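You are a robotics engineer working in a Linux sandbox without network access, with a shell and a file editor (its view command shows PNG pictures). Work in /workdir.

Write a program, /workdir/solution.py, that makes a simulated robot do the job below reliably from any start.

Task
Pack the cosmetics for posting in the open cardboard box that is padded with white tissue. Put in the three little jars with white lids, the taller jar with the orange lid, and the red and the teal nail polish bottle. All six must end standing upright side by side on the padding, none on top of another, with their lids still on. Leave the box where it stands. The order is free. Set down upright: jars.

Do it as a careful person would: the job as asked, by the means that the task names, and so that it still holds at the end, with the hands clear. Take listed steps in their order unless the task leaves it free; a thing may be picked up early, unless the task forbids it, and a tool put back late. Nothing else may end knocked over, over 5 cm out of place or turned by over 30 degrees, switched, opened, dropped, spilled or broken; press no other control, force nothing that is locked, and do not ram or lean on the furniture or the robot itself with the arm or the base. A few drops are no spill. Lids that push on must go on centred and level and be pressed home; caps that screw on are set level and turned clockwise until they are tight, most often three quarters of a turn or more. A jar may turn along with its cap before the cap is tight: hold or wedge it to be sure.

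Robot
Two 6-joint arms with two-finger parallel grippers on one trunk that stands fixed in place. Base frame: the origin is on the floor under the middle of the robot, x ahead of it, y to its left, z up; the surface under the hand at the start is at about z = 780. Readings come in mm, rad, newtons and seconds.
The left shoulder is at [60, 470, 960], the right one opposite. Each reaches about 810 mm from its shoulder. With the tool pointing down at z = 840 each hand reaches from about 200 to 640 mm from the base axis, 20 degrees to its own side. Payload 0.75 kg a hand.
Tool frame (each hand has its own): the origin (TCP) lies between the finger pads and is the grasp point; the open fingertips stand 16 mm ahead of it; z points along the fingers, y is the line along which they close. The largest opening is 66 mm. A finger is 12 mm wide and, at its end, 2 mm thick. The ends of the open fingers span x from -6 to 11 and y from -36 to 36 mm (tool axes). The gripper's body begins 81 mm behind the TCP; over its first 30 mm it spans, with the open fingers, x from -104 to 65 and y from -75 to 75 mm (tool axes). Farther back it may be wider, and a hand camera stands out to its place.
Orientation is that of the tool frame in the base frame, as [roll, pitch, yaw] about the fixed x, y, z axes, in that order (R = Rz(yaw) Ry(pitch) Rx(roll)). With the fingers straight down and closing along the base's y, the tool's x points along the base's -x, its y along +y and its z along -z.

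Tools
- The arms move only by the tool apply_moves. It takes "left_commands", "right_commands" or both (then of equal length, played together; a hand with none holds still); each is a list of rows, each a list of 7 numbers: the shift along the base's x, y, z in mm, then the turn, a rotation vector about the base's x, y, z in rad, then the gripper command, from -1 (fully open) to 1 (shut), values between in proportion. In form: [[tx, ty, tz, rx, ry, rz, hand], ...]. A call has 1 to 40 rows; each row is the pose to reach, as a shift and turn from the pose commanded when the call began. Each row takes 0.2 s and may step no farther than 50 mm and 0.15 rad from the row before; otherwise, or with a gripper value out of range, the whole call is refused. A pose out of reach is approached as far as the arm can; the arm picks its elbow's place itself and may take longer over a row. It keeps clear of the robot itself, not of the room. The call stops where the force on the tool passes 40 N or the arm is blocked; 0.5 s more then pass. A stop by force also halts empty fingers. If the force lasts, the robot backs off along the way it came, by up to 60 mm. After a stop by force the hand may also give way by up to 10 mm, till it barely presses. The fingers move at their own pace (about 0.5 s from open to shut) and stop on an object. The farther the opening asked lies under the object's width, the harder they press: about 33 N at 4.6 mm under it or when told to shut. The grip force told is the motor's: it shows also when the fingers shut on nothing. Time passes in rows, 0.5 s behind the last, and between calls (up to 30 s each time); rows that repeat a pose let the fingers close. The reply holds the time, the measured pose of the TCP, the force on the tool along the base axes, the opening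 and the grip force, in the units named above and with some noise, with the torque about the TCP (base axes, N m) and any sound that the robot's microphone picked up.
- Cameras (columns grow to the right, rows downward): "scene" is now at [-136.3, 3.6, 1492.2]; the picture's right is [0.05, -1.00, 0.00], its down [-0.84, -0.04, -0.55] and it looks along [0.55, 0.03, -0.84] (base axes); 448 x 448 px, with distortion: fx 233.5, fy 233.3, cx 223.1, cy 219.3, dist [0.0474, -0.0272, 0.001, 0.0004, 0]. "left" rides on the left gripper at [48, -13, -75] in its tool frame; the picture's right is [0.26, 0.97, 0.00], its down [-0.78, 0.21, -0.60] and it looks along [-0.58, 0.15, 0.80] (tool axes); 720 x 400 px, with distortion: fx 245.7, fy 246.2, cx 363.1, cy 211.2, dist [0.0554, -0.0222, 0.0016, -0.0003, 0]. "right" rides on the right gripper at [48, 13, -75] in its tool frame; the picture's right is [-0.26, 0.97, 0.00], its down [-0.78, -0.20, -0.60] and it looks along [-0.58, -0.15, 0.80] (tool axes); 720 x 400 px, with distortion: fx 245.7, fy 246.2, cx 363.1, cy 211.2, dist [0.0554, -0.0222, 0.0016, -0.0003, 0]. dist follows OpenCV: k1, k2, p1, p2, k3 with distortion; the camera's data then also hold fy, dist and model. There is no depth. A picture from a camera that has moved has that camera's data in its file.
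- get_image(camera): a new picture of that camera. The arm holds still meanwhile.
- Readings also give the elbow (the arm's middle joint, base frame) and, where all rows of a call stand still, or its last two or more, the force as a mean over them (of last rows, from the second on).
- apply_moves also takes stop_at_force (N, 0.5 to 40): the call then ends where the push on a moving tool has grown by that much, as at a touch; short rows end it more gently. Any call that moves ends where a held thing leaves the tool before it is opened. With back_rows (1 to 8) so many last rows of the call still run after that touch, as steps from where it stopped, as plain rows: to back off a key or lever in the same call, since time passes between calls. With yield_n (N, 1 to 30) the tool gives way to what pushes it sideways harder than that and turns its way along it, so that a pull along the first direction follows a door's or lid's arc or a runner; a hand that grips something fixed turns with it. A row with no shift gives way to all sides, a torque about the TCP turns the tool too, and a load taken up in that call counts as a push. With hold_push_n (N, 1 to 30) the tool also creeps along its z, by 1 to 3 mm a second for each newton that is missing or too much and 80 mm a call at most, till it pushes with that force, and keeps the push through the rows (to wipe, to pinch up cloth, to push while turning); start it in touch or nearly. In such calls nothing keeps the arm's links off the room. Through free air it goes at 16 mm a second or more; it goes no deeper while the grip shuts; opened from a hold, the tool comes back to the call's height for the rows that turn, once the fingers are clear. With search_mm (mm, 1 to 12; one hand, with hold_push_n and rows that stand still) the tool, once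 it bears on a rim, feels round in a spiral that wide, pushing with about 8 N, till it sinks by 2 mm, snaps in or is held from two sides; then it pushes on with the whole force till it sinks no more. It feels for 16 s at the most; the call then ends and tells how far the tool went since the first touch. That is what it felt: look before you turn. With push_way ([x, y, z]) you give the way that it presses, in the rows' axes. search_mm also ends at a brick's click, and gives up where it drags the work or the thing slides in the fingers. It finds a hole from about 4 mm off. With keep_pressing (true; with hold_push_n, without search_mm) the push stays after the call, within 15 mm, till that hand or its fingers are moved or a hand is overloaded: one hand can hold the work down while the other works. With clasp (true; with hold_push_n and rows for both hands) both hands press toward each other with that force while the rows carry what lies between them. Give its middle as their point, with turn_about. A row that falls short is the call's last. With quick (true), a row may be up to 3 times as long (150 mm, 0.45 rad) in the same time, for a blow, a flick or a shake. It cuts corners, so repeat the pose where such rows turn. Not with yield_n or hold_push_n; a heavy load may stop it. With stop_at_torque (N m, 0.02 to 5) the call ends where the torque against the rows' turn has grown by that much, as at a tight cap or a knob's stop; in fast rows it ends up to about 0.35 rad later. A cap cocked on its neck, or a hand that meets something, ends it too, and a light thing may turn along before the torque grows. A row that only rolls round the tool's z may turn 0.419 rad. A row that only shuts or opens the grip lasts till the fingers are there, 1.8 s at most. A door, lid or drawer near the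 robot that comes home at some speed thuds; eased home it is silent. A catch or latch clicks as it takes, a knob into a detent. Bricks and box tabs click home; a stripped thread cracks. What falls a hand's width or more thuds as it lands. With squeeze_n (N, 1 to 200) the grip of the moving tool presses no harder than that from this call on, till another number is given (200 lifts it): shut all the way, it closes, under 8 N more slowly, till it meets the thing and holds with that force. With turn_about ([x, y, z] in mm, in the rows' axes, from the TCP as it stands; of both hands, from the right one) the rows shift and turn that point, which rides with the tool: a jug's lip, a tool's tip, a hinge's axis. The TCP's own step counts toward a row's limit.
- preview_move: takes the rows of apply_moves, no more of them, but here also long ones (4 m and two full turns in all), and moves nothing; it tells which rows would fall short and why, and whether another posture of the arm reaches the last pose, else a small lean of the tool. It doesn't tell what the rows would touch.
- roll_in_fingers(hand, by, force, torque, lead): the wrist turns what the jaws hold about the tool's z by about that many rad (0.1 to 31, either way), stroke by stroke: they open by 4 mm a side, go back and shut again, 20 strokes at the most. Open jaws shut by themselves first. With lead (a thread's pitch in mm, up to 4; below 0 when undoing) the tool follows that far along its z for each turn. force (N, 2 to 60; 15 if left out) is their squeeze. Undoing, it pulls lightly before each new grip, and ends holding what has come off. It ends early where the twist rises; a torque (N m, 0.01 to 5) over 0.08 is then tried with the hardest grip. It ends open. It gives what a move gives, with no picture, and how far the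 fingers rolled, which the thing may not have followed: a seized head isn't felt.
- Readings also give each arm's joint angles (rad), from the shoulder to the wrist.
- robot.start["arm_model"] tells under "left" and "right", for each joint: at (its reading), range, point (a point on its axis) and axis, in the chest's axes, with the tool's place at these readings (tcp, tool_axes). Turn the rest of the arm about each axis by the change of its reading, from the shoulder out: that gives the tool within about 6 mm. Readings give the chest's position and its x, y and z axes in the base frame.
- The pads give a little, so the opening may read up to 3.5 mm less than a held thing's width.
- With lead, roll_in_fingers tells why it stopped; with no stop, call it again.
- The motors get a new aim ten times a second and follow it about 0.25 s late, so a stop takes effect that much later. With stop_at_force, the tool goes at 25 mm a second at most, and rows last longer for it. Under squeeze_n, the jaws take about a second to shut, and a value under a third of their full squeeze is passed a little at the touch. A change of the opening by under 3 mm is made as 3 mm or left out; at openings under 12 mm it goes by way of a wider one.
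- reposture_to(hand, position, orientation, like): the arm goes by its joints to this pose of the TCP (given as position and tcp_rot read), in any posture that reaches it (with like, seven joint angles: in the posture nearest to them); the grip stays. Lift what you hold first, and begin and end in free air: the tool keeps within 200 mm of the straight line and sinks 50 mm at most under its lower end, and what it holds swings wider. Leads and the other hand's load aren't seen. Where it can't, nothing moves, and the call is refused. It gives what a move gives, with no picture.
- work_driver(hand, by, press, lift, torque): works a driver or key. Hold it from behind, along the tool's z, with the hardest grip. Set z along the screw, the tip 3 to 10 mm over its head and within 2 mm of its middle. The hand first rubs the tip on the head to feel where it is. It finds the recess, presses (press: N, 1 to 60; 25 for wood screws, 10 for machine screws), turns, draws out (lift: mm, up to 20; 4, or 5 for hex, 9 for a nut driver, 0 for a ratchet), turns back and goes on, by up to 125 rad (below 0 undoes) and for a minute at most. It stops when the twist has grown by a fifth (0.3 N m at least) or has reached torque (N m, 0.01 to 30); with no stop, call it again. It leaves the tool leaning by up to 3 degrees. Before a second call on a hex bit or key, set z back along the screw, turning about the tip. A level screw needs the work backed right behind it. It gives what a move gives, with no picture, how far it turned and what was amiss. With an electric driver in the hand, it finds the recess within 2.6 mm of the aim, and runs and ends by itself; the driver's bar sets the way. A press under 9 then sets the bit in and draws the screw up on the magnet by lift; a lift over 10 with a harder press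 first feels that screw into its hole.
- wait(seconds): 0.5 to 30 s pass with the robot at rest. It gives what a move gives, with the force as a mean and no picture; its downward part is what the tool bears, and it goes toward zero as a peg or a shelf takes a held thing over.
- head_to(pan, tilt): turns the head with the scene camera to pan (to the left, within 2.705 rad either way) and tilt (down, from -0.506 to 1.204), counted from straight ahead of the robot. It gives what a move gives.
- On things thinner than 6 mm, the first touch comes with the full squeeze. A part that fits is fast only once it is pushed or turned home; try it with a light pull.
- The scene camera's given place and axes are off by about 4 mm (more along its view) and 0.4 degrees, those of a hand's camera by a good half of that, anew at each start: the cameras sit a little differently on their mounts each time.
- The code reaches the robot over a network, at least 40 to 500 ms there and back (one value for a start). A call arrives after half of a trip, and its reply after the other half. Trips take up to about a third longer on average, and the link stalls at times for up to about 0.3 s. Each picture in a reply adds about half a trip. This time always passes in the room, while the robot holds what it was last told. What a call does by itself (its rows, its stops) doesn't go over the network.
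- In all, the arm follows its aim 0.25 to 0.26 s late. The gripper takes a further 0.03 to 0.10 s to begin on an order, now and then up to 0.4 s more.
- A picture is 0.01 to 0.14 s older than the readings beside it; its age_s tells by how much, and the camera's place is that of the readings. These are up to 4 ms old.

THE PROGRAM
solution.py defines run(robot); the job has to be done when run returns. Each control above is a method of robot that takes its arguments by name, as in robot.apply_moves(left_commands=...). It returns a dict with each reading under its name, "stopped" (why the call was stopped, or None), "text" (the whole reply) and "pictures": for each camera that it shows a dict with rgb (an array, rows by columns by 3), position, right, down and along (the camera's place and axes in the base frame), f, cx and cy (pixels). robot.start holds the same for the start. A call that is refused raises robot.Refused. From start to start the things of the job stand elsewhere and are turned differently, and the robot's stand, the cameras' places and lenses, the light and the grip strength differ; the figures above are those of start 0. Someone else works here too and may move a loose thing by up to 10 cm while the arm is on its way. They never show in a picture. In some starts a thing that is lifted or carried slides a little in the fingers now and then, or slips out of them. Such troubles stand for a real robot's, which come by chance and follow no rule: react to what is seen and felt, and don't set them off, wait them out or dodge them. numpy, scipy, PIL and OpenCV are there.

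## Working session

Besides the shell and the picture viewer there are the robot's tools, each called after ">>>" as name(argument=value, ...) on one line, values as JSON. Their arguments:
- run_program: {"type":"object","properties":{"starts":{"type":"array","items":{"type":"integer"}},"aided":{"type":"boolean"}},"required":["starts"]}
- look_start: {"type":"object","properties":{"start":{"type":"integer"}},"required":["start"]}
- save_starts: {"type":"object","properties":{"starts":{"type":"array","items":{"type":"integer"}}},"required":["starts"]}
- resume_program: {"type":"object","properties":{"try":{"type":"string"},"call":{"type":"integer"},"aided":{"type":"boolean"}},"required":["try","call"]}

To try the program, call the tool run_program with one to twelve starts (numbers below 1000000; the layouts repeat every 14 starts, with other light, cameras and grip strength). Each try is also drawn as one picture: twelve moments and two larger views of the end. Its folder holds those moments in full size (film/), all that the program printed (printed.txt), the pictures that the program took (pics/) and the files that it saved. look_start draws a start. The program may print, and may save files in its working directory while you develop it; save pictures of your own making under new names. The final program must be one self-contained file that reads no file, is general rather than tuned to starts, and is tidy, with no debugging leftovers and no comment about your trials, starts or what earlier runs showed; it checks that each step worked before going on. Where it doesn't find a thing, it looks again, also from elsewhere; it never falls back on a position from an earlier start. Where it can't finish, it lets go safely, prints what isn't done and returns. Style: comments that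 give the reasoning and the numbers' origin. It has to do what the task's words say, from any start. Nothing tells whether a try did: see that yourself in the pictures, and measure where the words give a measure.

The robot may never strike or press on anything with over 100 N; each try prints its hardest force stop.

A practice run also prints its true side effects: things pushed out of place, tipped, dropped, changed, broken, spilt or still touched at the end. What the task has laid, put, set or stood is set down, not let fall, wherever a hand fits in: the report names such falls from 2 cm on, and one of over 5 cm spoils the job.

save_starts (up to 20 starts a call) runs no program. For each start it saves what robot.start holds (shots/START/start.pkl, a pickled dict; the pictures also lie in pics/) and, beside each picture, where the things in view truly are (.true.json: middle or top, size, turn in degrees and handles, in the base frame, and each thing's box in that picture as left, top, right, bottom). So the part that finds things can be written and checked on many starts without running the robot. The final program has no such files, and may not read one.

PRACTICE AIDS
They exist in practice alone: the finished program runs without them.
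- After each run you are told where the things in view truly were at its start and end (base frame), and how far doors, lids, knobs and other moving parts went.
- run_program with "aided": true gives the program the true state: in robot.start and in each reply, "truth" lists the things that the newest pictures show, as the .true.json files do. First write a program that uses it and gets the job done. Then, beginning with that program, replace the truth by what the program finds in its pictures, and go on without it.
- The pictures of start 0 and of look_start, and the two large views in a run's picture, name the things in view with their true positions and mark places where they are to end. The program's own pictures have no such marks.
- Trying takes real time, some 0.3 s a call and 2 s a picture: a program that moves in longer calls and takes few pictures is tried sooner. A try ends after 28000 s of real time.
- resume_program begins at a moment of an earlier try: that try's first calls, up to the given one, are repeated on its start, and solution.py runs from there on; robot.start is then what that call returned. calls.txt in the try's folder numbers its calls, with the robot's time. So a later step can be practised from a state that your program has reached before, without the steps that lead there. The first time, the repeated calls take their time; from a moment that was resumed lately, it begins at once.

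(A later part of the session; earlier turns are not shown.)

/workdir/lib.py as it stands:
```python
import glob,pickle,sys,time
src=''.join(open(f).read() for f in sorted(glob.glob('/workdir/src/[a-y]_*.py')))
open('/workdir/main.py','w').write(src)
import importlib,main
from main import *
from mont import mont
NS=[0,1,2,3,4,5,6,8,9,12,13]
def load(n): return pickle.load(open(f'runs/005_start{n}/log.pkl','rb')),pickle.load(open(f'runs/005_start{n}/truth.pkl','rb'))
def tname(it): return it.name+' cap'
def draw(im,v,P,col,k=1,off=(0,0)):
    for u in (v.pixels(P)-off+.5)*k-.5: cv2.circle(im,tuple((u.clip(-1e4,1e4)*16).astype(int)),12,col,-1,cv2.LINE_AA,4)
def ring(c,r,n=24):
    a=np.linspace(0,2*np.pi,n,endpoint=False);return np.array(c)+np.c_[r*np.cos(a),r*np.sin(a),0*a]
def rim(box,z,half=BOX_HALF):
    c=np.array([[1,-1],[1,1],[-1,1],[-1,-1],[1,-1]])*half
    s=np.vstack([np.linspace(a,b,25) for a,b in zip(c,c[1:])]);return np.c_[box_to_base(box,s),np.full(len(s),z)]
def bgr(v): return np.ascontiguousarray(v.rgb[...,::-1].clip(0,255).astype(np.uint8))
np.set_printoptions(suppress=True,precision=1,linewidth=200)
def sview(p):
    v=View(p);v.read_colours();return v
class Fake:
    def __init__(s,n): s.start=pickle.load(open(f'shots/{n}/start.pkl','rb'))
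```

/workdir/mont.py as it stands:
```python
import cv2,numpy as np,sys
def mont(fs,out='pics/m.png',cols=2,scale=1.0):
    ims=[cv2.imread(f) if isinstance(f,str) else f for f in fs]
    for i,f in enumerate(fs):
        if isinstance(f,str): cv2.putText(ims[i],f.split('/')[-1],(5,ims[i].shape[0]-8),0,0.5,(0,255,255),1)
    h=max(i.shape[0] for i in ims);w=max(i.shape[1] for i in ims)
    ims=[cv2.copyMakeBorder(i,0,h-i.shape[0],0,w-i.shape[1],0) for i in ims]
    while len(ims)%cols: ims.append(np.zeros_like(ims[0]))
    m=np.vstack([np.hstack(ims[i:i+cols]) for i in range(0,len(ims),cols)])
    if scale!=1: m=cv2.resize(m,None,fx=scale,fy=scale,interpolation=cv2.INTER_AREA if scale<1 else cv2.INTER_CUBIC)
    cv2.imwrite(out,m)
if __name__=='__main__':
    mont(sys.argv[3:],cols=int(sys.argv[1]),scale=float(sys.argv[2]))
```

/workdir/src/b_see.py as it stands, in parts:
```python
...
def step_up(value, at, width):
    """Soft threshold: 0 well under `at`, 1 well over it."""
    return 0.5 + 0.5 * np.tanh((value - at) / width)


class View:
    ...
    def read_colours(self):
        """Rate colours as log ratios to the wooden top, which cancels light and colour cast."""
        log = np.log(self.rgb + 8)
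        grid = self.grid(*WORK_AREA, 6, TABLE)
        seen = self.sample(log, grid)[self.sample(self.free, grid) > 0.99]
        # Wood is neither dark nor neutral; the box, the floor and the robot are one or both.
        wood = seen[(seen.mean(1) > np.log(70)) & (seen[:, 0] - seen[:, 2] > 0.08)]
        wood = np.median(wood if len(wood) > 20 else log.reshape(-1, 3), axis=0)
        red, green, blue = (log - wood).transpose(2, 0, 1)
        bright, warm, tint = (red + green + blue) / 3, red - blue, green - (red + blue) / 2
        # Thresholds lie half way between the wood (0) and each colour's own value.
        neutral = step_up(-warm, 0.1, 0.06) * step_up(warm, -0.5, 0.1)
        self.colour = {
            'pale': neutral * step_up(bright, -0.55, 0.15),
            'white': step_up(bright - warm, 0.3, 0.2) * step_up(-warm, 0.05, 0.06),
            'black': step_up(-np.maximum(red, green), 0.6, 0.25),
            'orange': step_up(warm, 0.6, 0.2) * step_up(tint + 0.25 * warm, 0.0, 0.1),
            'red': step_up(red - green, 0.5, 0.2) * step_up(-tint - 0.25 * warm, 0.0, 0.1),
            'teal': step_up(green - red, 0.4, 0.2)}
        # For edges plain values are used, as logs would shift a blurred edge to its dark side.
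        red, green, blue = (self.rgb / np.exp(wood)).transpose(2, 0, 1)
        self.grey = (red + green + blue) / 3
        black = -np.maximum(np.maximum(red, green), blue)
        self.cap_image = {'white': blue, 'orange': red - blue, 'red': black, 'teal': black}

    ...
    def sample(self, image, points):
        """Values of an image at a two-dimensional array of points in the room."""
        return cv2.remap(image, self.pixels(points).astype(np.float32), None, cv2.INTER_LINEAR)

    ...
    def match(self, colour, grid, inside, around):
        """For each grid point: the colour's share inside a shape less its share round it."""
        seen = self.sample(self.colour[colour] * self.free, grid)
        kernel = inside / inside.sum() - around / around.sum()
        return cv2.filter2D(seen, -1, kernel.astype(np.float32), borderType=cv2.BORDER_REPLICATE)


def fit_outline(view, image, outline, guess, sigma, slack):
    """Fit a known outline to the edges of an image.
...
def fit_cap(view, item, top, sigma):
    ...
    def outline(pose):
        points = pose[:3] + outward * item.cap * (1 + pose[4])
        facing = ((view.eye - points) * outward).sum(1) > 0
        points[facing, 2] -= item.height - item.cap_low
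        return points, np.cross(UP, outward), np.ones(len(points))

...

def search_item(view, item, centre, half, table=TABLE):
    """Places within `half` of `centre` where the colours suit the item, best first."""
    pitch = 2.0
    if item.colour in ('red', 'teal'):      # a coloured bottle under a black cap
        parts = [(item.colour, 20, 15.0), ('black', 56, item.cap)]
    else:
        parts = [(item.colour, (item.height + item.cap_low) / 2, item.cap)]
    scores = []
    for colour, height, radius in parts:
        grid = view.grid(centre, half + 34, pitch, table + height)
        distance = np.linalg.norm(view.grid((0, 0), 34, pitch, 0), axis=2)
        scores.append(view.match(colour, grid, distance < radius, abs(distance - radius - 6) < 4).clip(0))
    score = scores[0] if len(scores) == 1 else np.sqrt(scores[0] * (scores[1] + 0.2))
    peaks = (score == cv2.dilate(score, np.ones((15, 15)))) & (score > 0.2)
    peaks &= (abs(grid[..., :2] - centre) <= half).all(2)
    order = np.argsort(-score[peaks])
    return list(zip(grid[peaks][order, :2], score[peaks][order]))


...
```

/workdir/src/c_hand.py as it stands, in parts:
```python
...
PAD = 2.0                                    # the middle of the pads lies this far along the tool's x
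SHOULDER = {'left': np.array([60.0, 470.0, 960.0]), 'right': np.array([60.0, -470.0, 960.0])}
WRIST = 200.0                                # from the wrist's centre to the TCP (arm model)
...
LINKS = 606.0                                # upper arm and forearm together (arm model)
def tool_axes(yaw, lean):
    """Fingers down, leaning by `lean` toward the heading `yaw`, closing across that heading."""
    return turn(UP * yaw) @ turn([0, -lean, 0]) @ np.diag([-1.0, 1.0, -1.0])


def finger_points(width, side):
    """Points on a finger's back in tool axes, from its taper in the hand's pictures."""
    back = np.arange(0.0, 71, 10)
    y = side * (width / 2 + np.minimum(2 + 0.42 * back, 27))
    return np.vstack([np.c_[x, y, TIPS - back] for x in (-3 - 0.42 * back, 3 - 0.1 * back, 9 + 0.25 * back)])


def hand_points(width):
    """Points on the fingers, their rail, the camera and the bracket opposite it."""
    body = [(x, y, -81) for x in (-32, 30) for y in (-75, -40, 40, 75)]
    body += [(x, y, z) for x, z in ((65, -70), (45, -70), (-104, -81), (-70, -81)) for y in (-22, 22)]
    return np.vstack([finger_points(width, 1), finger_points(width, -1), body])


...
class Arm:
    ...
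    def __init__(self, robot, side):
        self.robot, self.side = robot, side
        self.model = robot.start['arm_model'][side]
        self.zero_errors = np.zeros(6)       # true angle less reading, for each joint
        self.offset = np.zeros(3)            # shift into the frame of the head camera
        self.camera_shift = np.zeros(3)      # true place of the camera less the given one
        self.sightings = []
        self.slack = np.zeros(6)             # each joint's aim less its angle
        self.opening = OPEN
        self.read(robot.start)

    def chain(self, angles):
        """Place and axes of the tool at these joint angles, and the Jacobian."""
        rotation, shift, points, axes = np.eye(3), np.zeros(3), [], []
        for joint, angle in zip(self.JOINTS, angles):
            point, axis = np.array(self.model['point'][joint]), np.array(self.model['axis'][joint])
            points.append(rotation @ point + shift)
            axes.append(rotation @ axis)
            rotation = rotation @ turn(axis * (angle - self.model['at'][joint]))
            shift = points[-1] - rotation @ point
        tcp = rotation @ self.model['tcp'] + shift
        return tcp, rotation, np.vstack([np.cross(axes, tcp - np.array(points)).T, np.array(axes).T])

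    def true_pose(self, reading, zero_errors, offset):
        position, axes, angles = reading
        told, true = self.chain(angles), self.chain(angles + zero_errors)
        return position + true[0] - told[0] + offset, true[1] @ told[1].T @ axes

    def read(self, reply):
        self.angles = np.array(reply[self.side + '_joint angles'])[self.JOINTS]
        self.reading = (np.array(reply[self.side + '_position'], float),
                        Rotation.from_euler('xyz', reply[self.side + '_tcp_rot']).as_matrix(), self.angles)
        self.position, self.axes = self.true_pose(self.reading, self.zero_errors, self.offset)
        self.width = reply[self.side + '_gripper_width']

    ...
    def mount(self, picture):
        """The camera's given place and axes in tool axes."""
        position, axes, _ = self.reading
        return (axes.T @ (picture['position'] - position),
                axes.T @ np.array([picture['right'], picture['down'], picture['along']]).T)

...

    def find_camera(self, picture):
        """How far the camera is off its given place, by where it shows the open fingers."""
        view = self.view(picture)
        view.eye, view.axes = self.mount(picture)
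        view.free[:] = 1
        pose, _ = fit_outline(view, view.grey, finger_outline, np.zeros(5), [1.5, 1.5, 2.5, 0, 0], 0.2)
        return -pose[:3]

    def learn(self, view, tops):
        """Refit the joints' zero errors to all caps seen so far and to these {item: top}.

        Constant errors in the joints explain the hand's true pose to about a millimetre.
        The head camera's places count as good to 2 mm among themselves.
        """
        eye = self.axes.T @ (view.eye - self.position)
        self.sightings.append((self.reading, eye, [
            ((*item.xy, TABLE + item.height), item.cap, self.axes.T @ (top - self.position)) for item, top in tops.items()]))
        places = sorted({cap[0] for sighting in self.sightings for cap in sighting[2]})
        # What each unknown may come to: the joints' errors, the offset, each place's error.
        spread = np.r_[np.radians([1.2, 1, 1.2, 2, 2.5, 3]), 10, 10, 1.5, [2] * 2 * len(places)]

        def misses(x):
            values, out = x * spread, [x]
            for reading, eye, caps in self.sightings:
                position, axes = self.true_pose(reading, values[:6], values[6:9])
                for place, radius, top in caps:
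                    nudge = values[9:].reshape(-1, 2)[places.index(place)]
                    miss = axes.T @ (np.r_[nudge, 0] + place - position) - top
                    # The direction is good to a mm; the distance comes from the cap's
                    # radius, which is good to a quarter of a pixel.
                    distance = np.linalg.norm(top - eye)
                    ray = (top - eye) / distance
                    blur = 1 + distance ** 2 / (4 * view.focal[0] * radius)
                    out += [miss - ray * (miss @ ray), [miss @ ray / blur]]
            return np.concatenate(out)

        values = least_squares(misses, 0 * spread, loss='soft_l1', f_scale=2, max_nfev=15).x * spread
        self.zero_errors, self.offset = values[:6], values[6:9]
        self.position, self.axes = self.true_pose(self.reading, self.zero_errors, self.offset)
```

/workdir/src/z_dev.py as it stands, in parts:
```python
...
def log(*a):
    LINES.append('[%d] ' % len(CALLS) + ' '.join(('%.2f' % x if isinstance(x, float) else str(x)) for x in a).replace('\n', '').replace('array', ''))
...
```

```bash
cd /workdir && mkdir -p exp/v2 && cp src/*.py exp/v2/ && cat > src/a_head.py <<'E'
"""Pack six cosmetics upright, side by side, into the padded cardboard box.

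The head camera finds the box and the items to about a centimetre. The arms'
readings are off by some millimetres and degrees, so each grasp and each descent
into the box is aimed with the camera of the hand that makes it. The hand is
almost as wide as the box, so spots and hand poses are planned for all items
together. An item that slips out or has been moved is looked for again, and stood
up if it lies. Units: mm, rad, N; base frame unless said otherwise.
"""
import cv2
import numpy as np
from scipy.optimize import least_squares, linear_sum_assignment
from scipy.spatial.transform import Rotation

TABLE = 780.0                               # height of the table top, as given
BOX_HALF = np.array([116.0, 59.0])          # half length and width of the box, outside
BOX_INNER = np.array([111.0, 54.0])         # the same inside: the walls are 5 mm thick
RIM, FLOOR = TABLE + 72, TABLE + 3          # of the box; the tissue gives way fully
TISSUE = TABLE + 36                         # the tissue closes over what is lower than this
# The strip of table that the arms work on, as centre and half size.
WORK_AREA = np.array([345.0, 0.0]), np.array([165.0, 430.0])
UP = np.array([0.0, 0.0, 1.0])
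RNG = np.random.default_rng(0)


class Item:
    """One thing to pack: its measures, and what is known of it at present."""

    def __init__(self, name, colour, body, cap, neck, height, grip):
        self.name, self.colour = name, colour
        self.body, self.cap = body, cap      # half widths of the body and of the lid or cap
        self.neck, self.height = neck, height        # where the lid begins and ends
        self.grip = grip                     # height of the TCP above its foot when it is held
        self.bottle = cap < body
        self.radius = 1.16 * body if self.bottle else cap        # a bottle is a rounded square
        self.foot, self.axis = None, UP      # middle of its bottom, and the way to its top
        self.last = None                     # where it was when it was last known
        self.spot = None                     # where it is packed, in the box's axes
        self.setbacks = 0

    @property
    def lying(self):
        return self.foot is not None and self.axis[2] < 0.5

    def prisms(self, foot, axis=UP):
        """Upright cylinders (x, y, radius, top) that cover it; feet may come as columns."""
        if axis[2] < 0.5:
            return [(*(foot + axis * along)[:2], self.radius, foot[2] + self.radius)
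                    for along in np.linspace(10, self.height - 10, 3)]
        cap = [(foot[0], foot[1], self.cap, foot[2] + self.height)]
        return cap + [(foot[0], foot[1], self.radius, foot[2] + self.neck)] * self.bottle


def cosmetics():
    """The items with their measured sizes, in packing order.

    Low ones go first, as the hand has to go deepest for them. The fingertips reach
    to 7 mm above a little jar's foot, to 4 mm above a bottle's shoulder, and past the tall jar's lid.
    """
    return [Item('lip balm', 'white', 18.5, 19, 12, 26, 23),
            Item('brow wax', 'white', 19.5, 20, 16, 30, 24),
            Item('eye cream', 'white', 21, 22, 26, 40, 30),
            Item('red nail polish', 'red', 15.5, 9, 40, 72, 60),
            Item('teal nail polish', 'teal', 15.5, 9, 40, 72, 60),
            Item('night cream', 'orange', 22.5, 24.5, 67, 97, 72)]


def turn(vector):
    """Rotation matrix of a rotation vector, or matrices of many."""
    return Rotation.from_rotvec(vector).as_matrix()


def turn_vector(matrix):
    return Rotation.from_matrix(matrix).as_rotvec()


def wrap(angle, period=2 * np.pi):
    return (angle + period / 2) % period - period / 2


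def bearing(vector):
    return np.arctan2(vector[..., 1], vector[..., 0])


def box_to_base(box, spot):
    """Base x, y of points given in the axes of the box (x, y, yaw)."""
    return box[:2] + spot @ turn(UP * box[2])[:2, :2].T


def base_to_box(box, point):
    return (point[..., :2] - box[:2]) @ turn(UP * box[2])[:2, :2]


def in_box(box, point):
    return (abs(base_to_box(box, point)) < BOX_HALF).all(-1)
E
python - <<'E'
s=open('src/b_see.py').read()
s=s.replace('''            'teal': step_up(green - red, 0.4, 0.2)}
''','''            'teal': step_up(green - red, 0.4, 0.2),
            'other': step_up(np.hypot(warm, 2 * tint), 0.15, 0.06)}
''')
s=s.replace("points[facing, 2] -= item.height - item.cap_low\n","if item.colour != 'white':           # the shaded side of a white lid is as dark as the wood\n            points[facing, 2] -= item.height - item.neck\n")
a=s.index("def search_item(")
s=s[:a]+'''def peaks(grid, score, centre, half):
    """The places within `half` of `centre` where a score peaks, with the scores, best first."""
    found = (score == cv2.dilate(score, np.ones((15, 15)))) & (score > 0.2)
    found &= (abs(grid[..., :2] - centre) <= half).all(2)
    order = np.argsort(-score[found])
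    return list(zip(grid[found][order, :2], score[found][order]))


def patches(view, colour, radius, centre, half, z):
    """A 2 mm grid at this height, and how well a round patch of the colour suits each point."""
    grid = view.grid(centre, half + 34, 2.0, z)
    distance = np.linalg.norm(view.grid((0, 0), 34, 2.0, 0), axis=2)
    return grid, view.match(colour, grid, distance < radius, abs(distance - radius - 6) < 4).clip(0)


def search_standing(view, item, centre, half, floor):
    """Places where the colours suit the item standing on `floor`."""
    if item.bottle:                          # a coloured body under a black cap
        grid, body = patches(view, item.colour, item.body, centre, half, floor + item.neck / 2)
        _, cap = patches(view, 'black', item.cap, centre, half, floor + (item.neck + item.height) / 2)
        return peaks(grid, np.sqrt(body * (cap + 0.2)), centre, half)
    height = item.height if item.colour == 'white' else (item.neck + item.height) / 2
    return peaks(*patches(view, item.colour, item.cap, centre, half, floor + height), centre, half)


def search_colour(view, item, centre, half):
    """Places where the item's own colour shows, whichever way up it is."""
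    radius = item.body if item.bottle else 0.8 * item.cap
    return peaks(*patches(view, item.colour, radius, centre, half, TABLE + item.body), centre, half)


def cylinder_depth(eyes, rays, axes, low, high, radius):
    """How far each ray goes to each cylinder, or infinity; `eyes` is the eye from each one's foot."""
    along, start = axes @ rays.T + 1e-6, (eyes * axes).sum(1, keepdims=True)
    a, b = 1 - along ** 2, eyes @ rays.T - start * along
    root = np.sqrt((b ** 2 - a * ((eyes ** 2).sum(1, keepdims=True) - start ** 2 - radius ** 2)).clip(0))
    ends = (low - start) / along, (high - start) / along
    near, far = np.maximum((-b - root) / a, np.minimum(*ends)), np.minimum((root - b) / a, np.maximum(*ends))
    return np.where(near < far, near, np.inf)


def fit_lying(view, item, xy, floor):
    """Fit the item, on its side with its coloured part near `xy`, by comparing colours.

    Returns its foot, its axis and how like it the picture is there: 1 if body and cap
    both show their colours all over and nowhere round about, 0 or less if they don't.
    """
    grid = view.grid(xy, item.height, 2.0, floor + item.body)
    free = view.sample(view.free, grid) > 0.99
    rays = grid[free] - view.eye
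    rays = (rays / np.linalg.norm(rays, axis=1)[:, None]).astype(np.float32)
    names = (item.colour, 'black') if item.bottle else ('other', item.colour)
    body, cap = (view.sample(view.colour[name], grid)[free] for name in names)
    # A jar's body is only known not to be wood, which much else isn't either.
    votes = (2 * body - 1, 2 * cap - 1) if item.bottle else (0.25 * (2 * body * (1 - cap) - 1), 2 * cap - 1)
    middle = item.neck / 2 if item.bottle else (item.neck + item.height) / 2

    def render(poses, more=0):
        axes = np.c_[np.cos(poses[:, 2]), np.sin(poses[:, 2]), 0 * poses[:, 2]]
        feet = np.c_[poses[:, :2], np.full(len(poses), floor + item.body)] - middle * axes
        depths = [cylinder_depth(np.float32(view.eye - feet), rays, np.float32(axes), low - more, high + more, r + more)
                  for low, high, r in ((0, item.neck, item.body), (item.neck, item.height, item.cap))]
        return feet, axes, depths[0] < depths[1], depths[1] < depths[0]

    poses = np.c_[np.tile(xy, (72, 1)), np.radians(np.arange(0, 360, 5))]
    for spread in (1.0, 0.6, 0.3, 0.15, 0.08):
        _, _, on_body, on_cap = render(poses)
        best = poses[np.argsort(-(on_body @ votes[0] + on_cap @ votes[1]))[:6]]
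        poses = np.vstack([best, np.repeat(best, 11, 0) + RNG.normal(size=(66, 3)) * [7, 7, 0.3] * spread])
    feet, axes, on_body, on_cap = render(best[:1])
    around = np.logical_or(*render(best[:1], 7)[2:]) & ~np.logical_or(*render(best[:1], 2)[2:])
    if min(on_body.sum(), on_cap.sum(), around.sum()) < 30:
        return feet[0], axes[0], 0.0
    stray = (np.maximum(body, cap) if item.bottle else cap)[around[0]].mean()
    return feet[0], axes[0], float(min(body[on_body[0]].mean(), cap[on_cap[0]].mean()) - stray)


def fit_box(view, box, sigma):
    """Fit the box's rim; returns (x, y, yaw), the rim's height as seen, and the share."""
    corners = np.array([[1, -1], [1, 1], [-1, 1], [-1, -1], [1, -1]]) * (BOX_INNER + 0.3)
    spots, tangents = [], []
    for a, b in zip(corners, corners[1:]):
        length = np.linalg.norm(b - a)
        for s in np.arange(8, length - 7, 5):
            spots.append([*(a + (b - a) * s / length), 0])
            tangents.append([*((b - a) / length), 0])

    def outline(pose):
        axes = turn(UP * pose[3])
        points, along = pose[:3] + spots @ axes.T, tangents @ axes.T
        # Where the dark inner face of a wall shows, the picture brightens at the rim.
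        inner_face = ((view.eye - points) * np.cross(UP, along)).sum(1) > 10
        return points, along, np.where(inner_face, -1, 0)

    pose, share = fit_outline(view, view.grey, outline, [*box[:2], RIM, box[2], 0], sigma, 1.2)
    return pose[[0, 1, 3]], pose[2], share


def refit_box(view, box, within):
    """Fit the rim from many guesses, since the print on the walls has rim-like edges too."""
    guesses = view.grid(box, within, 9.0, box[2]).reshape(-1, 3)
    fits = [fit_box(view, guess, [3.5, 3.5, 3, 0.025, 0]) for guess in guesses]
    # Where the picture leaves a choice, the nearer place wins.
    return max(fits, key=lambda fit: fit[2] - 0.11 * np.linalg.norm(fit[0][:2] - box[:2]) / within)


def search_box(view):
    """Find the box as a pale rectangle of its size, then fit its rim; None if it isn't seen."""
    pitch, best = 4.0, (0.0, None)
    # Padding and outer walls make one pale patch, which lies a little under half the box's height.
    grid = view.grid(WORK_AREA[0], WORK_AREA[1] + 60, pitch, TABLE + 8)
    offsets = view.grid((0, 0), 160, pitch, 0)[..., :2]
    allowed = (abs(grid[..., :2] - WORK_AREA[0]) <= WORK_AREA[1]).all(2)
    for yaw in np.radians(np.arange(0, 180, 5)):
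        outside = (abs(base_to_box(np.array([0, 0, yaw]), offsets)) - BOX_HALF).max(2)
        score = view.match('pale', grid, outside < 0, abs(outside - 20) < 10) * allowed
        if score.max() > best[0]:
            best = score.max(), np.r_[grid.reshape(-1, 3)[score.argmax(), :2], yaw]
    if best[0] < 0.3:
        return None
    box, _, share = fit_box(view, best[1], [8, 8, 0, 0.06, 0])
    return box if share > 0.5 else None
'''
open('src/b_see.py','w').write(s)

s=open('src/c_hand.py').read()
s=s.replace('''    """Fingers down, leaning by `lean` toward the heading `yaw`, closing across that heading."""
    return turn(UP * yaw) @ turn([0, -lean, 0]) @ np.diag([-1.0, 1.0, -1.0])
''','''    """Fingers down, leaning by `lean` toward the heading `yaw`, closing across that heading."""
    cos, sin, down, ahead = np.broadcast_arrays(np.cos(yaw), np.sin(yaw), np.cos(lean), np.sin(lean))
    rows = [-down * cos, -sin, ahead * cos, -down * sin, cos, ahead * sin, -ahead, 0 * cos, -down]
    return np.stack(rows, -1).reshape(*cos.shape, 3, 3)


def heading(axes):
    return wrap(bearing(axes[..., 1]) - np.pi / 2)
''')
s=s.replace('''def hand_points(width):
    """Points on the fingers, their rail, the camera and the bracket opposite it."""
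    body = [(x, y, -81) for x in (-32, 30) for y in (-75, -40, 40, 75)]
    body += [(x, y, z) for x, z in ((65, -70), (45, -70), (-104, -81), (-70, -81)) for y in (-22, 22)]
    return np.vstack([finger_points(width, 1), finger_points(width, -1), body])
''','''def hand_points(width):
    return np.vstack([BODY, finger_points(width, 1), finger_points(width, -1)])
''')
s=s.replace('''SHOULDER = {''','''CAMERA = np.array([48.0, 0.0, -75.0])        # about where either hand's camera sits
# Points on the fingers' rail, on the camera and on the bracket opposite it.
BODY = np.array([(x, y, -81) for x in (-32, 30) for y in (-75, -40, 40, 75)]
                + [(x, y, z) for x, z in ((65, -70), (45, -70), (-104, -81), (-70, -81)) for y in (-22, 22)])
SHOULDER = {''')
s=s.replace('''        self.sightings = []
''','''        self.camera_shifts, self.sightings = [], []
        self.box = None                      # the box as this arm's camera places it
''')
s=s.replace('''    def chain(self, angles):''','''    @property
    def shoulder(self):
        return SHOULDER[self.side] + self.offset

    def chain(self, angles):''')
s=s.replace('''        position, axes, angles = reading
        told, true = self.chain(angles), self.chain(angles + zero_errors)
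''','''        position, axes, angles, told = reading
        true = self.chain(angles + zero_errors)
''')
s=s.replace('''        self.reading = (np.array(reply[self.side + '_position'], float),
                        Rotation.from_euler('xyz', reply[self.side + '_tcp_rot']).as_matrix(), self.angles)
''','''        self.reading = (np.array(reply[self.side + '_position'], float),
                        Rotation.from_euler('xyz', reply[self.side + '_tcp_rot']).as_matrix(),
                        self.angles, self.chain(self.angles))
''')
s=s.replace("position, axes, _ = self.reading\n","position, axes = self.reading[:2]\n")
a=s.index("    def find_camera(")
s=s[:a]+'''    def find_camera(self, picture):
        """Learn how far the camera is off its given place, by where it shows the open fingers."""
        view = self.view(picture)
        view.eye, view.axes = self.mount(picture)
        view.free[:] = 1
        pose, _ = fit_outline(view, view.grey, finger_outline, np.zeros(5), [1.5, 1.5, 2.5, 0, 0], 0.2)
        self.camera_shifts.append(-pose[:3])
        self.camera_shift = np.median(self.camera_shifts, axis=0)

    def learn(self, view, marks):
        """Refit the joints' zero errors to all marks seen so far and to these.

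        A mark is (its place by the head camera, its place in this view, its half width).
        Constant errors in the joints explain the hand's true pose to a millimetre or two.
        """
        eye = self.axes.T @ (view.eye - self.position)
        self.sightings.append((self.reading, eye, [(tuple(place), radius, self.axes.T @ (seen - self.position))
                                                   for place, seen, radius in marks]))
        places = sorted({mark[:2] for sighting in self.sightings for mark in sighting[2]})
        # What each unknown may come to: the joints' errors, the offset, and each place's
        # error. Among themselves the head camera has caps to 2 mm and the box to 5.
        spread = np.r_[np.radians([1.2, 1, 1.2, 2, 2.5, 3]), 10, 10, 1.5,
                       np.repeat([5 if radius > 30 else 2 for _, radius in places], 2)]

        def misses(x):
            values, out = x * spread, [x]
            for reading, eye, marks in self.sightings:
                position, axes = self.true_pose(reading, values[:6], values[6:9])
                for place, radius, seen in marks:
                    nudge = values[9:].reshape(-1, 2)[places.index((place, radius))]
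                    miss = axes.T @ (np.r_[nudge, 0] + place - position) - seen
                    # The direction is good to a mm; the distance comes from the mark's
                    # half width, which is good to a quarter of a pixel.
                    distance = np.linalg.norm(seen - eye)
                    ray = (seen - eye) / distance
                    blur = 1 + distance ** 2 / (4 * view.focal[0] * min(radius, 25))
                    out += [miss - ray * (miss @ ray), [miss @ ray / blur]]
            return np.concatenate(out)

        values = least_squares(misses, 0 * spread, loss='soft_l1', f_scale=2, max_nfev=15).x * spread
        self.zero_errors, self.offset = values[:6], values[6:9]
        self.position, self.axes = self.true_pose(self.reading, self.zero_errors, self.offset)
'''
s=s.replace('''    def find_camera(self, picture):
        """Learn''','''    def find_camera(self, picture):
        """Learn''')
open('src/c_hand.py','w').write(s)
E
cat > src/d_plan.py <<'E'


# ----------------------------------------------------------------- planning
# The hand comes straight down, and all it could hit are upright prisms. So only its
# lowest pose needs checking. Poses come in arrays, and so do the gaps that they leave.

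CARRY = 20.0                                 # a carried thing clears what it passes by this much
# Farther back the hand hides the item from its camera, farther on the camera gets too low.
LEANS = np.linspace(-0.2, 0.55, 11)


def prism_gap(beside, above):
    """Least distance from a prism, given how far points are beside it and above its top."""
    return np.where((beside > 0) & (above > 0), np.sqrt(beside ** 2 + above ** 2), np.maximum(beside, above)).min(-1)


def posed(points, places, axes):
    """x, y and z of a body's points, with one row for each of its poses."""
    turned = (axes.reshape(-1, 3) @ points.T.astype(axes.dtype)).reshape(len(axes), 3, -1)
    return (turned + places[..., None]).transpose(1, 0, 2)


def item_gaps(points, prisms):
    return [prism_gap(np.sqrt((points[0] - x) ** 2 + (points[1] - y) ** 2) - radius, points[2] - top)
            for x, y, radius, top in prisms]


def wall_gap(points, inside):
    """The distance from the walls of a body given in the box's axes, inside or outside it."""
    u, v = abs(points[0]), abs(points[1])
    if inside:
        return prism_gap(np.minimum(BOX_INNER[0] - u, BOX_INNER[1] - v), points[2] - RIM)
    return prism_gap(np.maximum(u - BOX_HALF[0], v - BOX_HALF[1]), points[2] - RIM)


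def risk(gaps):
    """One number to minimise: each 3 mm less of a gap counts e times more."""
    return sum(np.exp(-np.clip(gap, -60, 60) / 3) for gap in gaps)


def posture_risk(shoulder, tcp, axes, rise):
    """How badly the arm suits a hand that has to get to `tcp` and to `rise` above it."""
    fingers = axes[..., 2]
    wrist = tcp - WRIST * fingers - shoulder
    out, low = np.hypot(wrist[:, 0], wrist[:, 1]), wrist[:, 2]
    outward = (fingers[:, :2] * wrist[:, :2]).sum(1) / out
    # Upper arm and forearm are alike, so the forearm dips by half the elbow's bend.
    slopes = [np.arctan2(z, out) - np.arccos(np.minimum(np.hypot(out, z) / LINKS, 1)) for z in (low, low + rise)]
    # Near a straight wrist its two rolling joints swing wildly; it folds by 2.2 rad at most.
    bend = np.sin(slopes[0]) * outward - np.cos(slopes[0]) * fingers[:, 2]
    fold = np.cos(slopes[1]) * outward + np.sin(slopes[1]) * fingers[:, 2]
    # Upright hands are liked a little better, and the last joint stays within 2 rad of its 3.
    roll = abs(wrap(heading(axes) - bearing(wrist)))
    return (risk([LINKS - 12 - np.hypot(out, low + rise), 60 * (bend - 0.2), 100 * (fold + 0.55)])
            + 0.3 * np.minimum(1 - fingers[:, 2] ** 2, 0.3) + 0.003 * roll ** 2 + 10 * (roll - 2).clip(0))


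def release_opening(item):
    return 2 * item.cap + 8                  # the pads come clear by 4 mm a side


def packing_risk(plans, todo, packed):
    """Risk of each plan: an array of (u, v, yaw, lean) for each item, in the box's axes."""
    total = 0
    standing = [(item, *item.spot) for item in packed]
    for (item, shoulder, grasp_risks), (u, v, yaw, lean) in zip(todo, plans.transpose(1, 2, 0)):
        axes = tool_axes(yaw, lean)
        tcp = np.c_[u, v, np.full_like(u, FLOOR + item.grip)] - PAD * axes[..., 0]
        hand = posed(hand_points(release_opening(item)), tcp, axes)
        gaps = [wall_gap(hand, True), np.minimum(BOX_INNER[0] - abs(u), BOX_INNER[1] - abs(v)) - item.radius - 1]
        for other, x, y in standing:
            gaps += item_gaps(hand, other.prisms((*np.float32([x, y]).reshape(2, -1, 1), FLOOR)))
            gaps.append(np.hypot(u - x, v - y) - item.radius - other.radius - 1)
        # The item stays upright, so it has to be picked up with the same lean.
        total = (total + risk(gaps) + np.interp(lean, LEANS, grasp_risks)
                 + posture_risk(shoulder, tcp, axes, RIM + CARRY + 3 - FLOOR))
        standing.append((item, u, v))
    return total


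def plan_packing(todo, packed, hint=None):
    """Choose spot, heading and lean for all items still to pack, by evolving many plans.

    `todo` holds each item, its arm's shoulder in the box's axes and the risk of
    picking it up at each of LEANS. `hint` is an earlier plan to go on from.
    """
    count, rounds = 96, 200 * len(todo) // (1 if hint is None else 4)
    each = np.arange(count)
    headings = [bearing(-shoulder) for _, shoulder, _ in todo]

    def fresh():
        plans = RNG.uniform(-1, 1, (count, len(todo), 4)) * [85, 30, 1.5, 0.4]
        plans[..., 2] += headings
        return plans

    def rate(plans):
        plans[..., 3] = plans[..., 3].clip(LEANS[0], LEANS[-1])
        return packing_risk(plans.astype(np.float32), todo, packed)

    plans = fresh()
    if hint is not None:
        plans[:count // 4] = hint
    risks = rate(plans)
    for step in range(rounds):
        trial = plans.copy()
        one, other = RNG.integers(0, len(todo), (2, count))
        kind = RNG.random(count)
        nudges = RNG.normal(size=plans.shape) * [20, 12, 0.6, 0.15] * np.exp(RNG.uniform(-3, 0, (count, 1, 1)))
        nudges *= RNG.random(plans.shape) < 0.6
        # Mostly one item is nudged; else it is placed anew, two swap spots, or all are nudged.
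        trial[each, one] += nudges[each, one]
        trial[kind > 0.8] += nudges[kind > 0.8] / 4
        anew, swap = kind < 0.1, (kind > 0.1) & (kind < 0.2)
        trial[anew, one[anew]] = fresh()[anew, one[anew]]
        trial[swap, one[swap], :2] = plans[swap, other[swap], :2]
        trial[swap, other[swap], :2] = plans[swap, one[swap], :2]
        trial_risks = rate(trial)
        better = trial_risks < risks
        plans[better], risks[better] = trial[better], trial_risks[better]
        if step > rounds / 3 and step % (rounds // 12) == 0:      # the better half multiplies
            keep = np.tile(np.argsort(risks)[:count // 2], 2)
            plans, risks = plans[keep], risks[keep]
    log('   plan risk', risks.min())
    return plans[risks.argmin()]
E
sed -i 's/^from main import \*/main.log=lambda *a:None\nfrom main import */' lib.py
cat > t11.py <<'E'
from lib import *
import glob
# lying fit on the recorded pictures after slips (uncalibrated camera pose, so compare loosely)
items={i.name:i for i in cosmetics()};ims=[]
for run,i,name in [('009_start4',179,'teal nail polish'),('009_start1',124,'red nail polish'),('009_start4',128,'red nail polish'),('009_start8',163,'teal nail polish'),('009_start2',163,'night cream'),('009_start2',170,'red nail polish')]:
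    st,C=pickle.load(open(f'runs/{run}/calls.pkl','rb'));o=C[i-1][2];v=sview(o['pictures']['right']);it=items[name];im=bgr(v)
    T=[(t['centre'],t['tilt']) for t in o['truth'] if t['name'].startswith(name)];print(run,name,T)
    for xy,sc in search_colour(v,it,v.eye[:2],220)[:3]:
        t=time.time();f,a,q=fit_lying(v,it,xy,TABLE);print('   seed',xy,round(sc,2),'centre',f+a*29,'dir',np.degrees(bearing(a)).round(),'q %.2f'%q,'t %.2f'%(time.time()-t))
        draw(im,v,f+np.outer(np.linspace(0,it.height,12),a),(0,255,255))
    ims.append(im[:300,90:630])
mont(ims,cols=3)
E
OMP_NUM_THREADS=1 python t11.py
```

```text
009_start4 teal nail polish [([310.0, -122.0, 796.0], 89), ([337.0, -123.0, 796.0], 89)]
   seed [ 291.7 -117.7] 0.66 centre [ 305.9 -119.   795.5] dir -1.0 q 0.63 t 0.03
009_start1 red nail polish [([402.0, -194.0, 796.0], 89), ([423.0, -211.0, 796.0], 89)]
   seed [ 394.2 -181.5] 0.55 centre [ 406.3 -191.4  795.5] dir -40.0 q 0.56 t 0.02
   seed [ 528.2 -147.5] 0.46 centre [ 520.7 -158.3  795.5] dir -86.0 q -0.38 t 0.02
009_start4 red nail polish [([350.0, -121.0, 809.0], 0), ([350.0, -121.0, 836.0], 0)]
   seed [ 348.7 -128.6] 0.51 centre [ 319.1 -117.2  795.5] dir 158.0 q 0.00 t 0.02
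009_start8 teal nail polish [([311.0, -220.0, 809.0], 0), ([311.0, -220.0, 836.0], 0)]
   seed [ 314.6 -208.5] 0.58 centre [ 291.7 -211.1  795.5] dir -176.0 q 0.00 t 0.02
009_start2 night cream [([350.0, -200.0, 822.0], 0), ([350.0, -200.0, 862.0], 0)]
   seed [ 390.  -235.6] 0.42 centre [ 351.8 -211.8  802.5] dir -43.0 q 0.28 t 0.06
009_start2 red nail polish [([316.0, 146.0, 812.0], 0), ([316.0, 146.0, 839.0], 0)]
```

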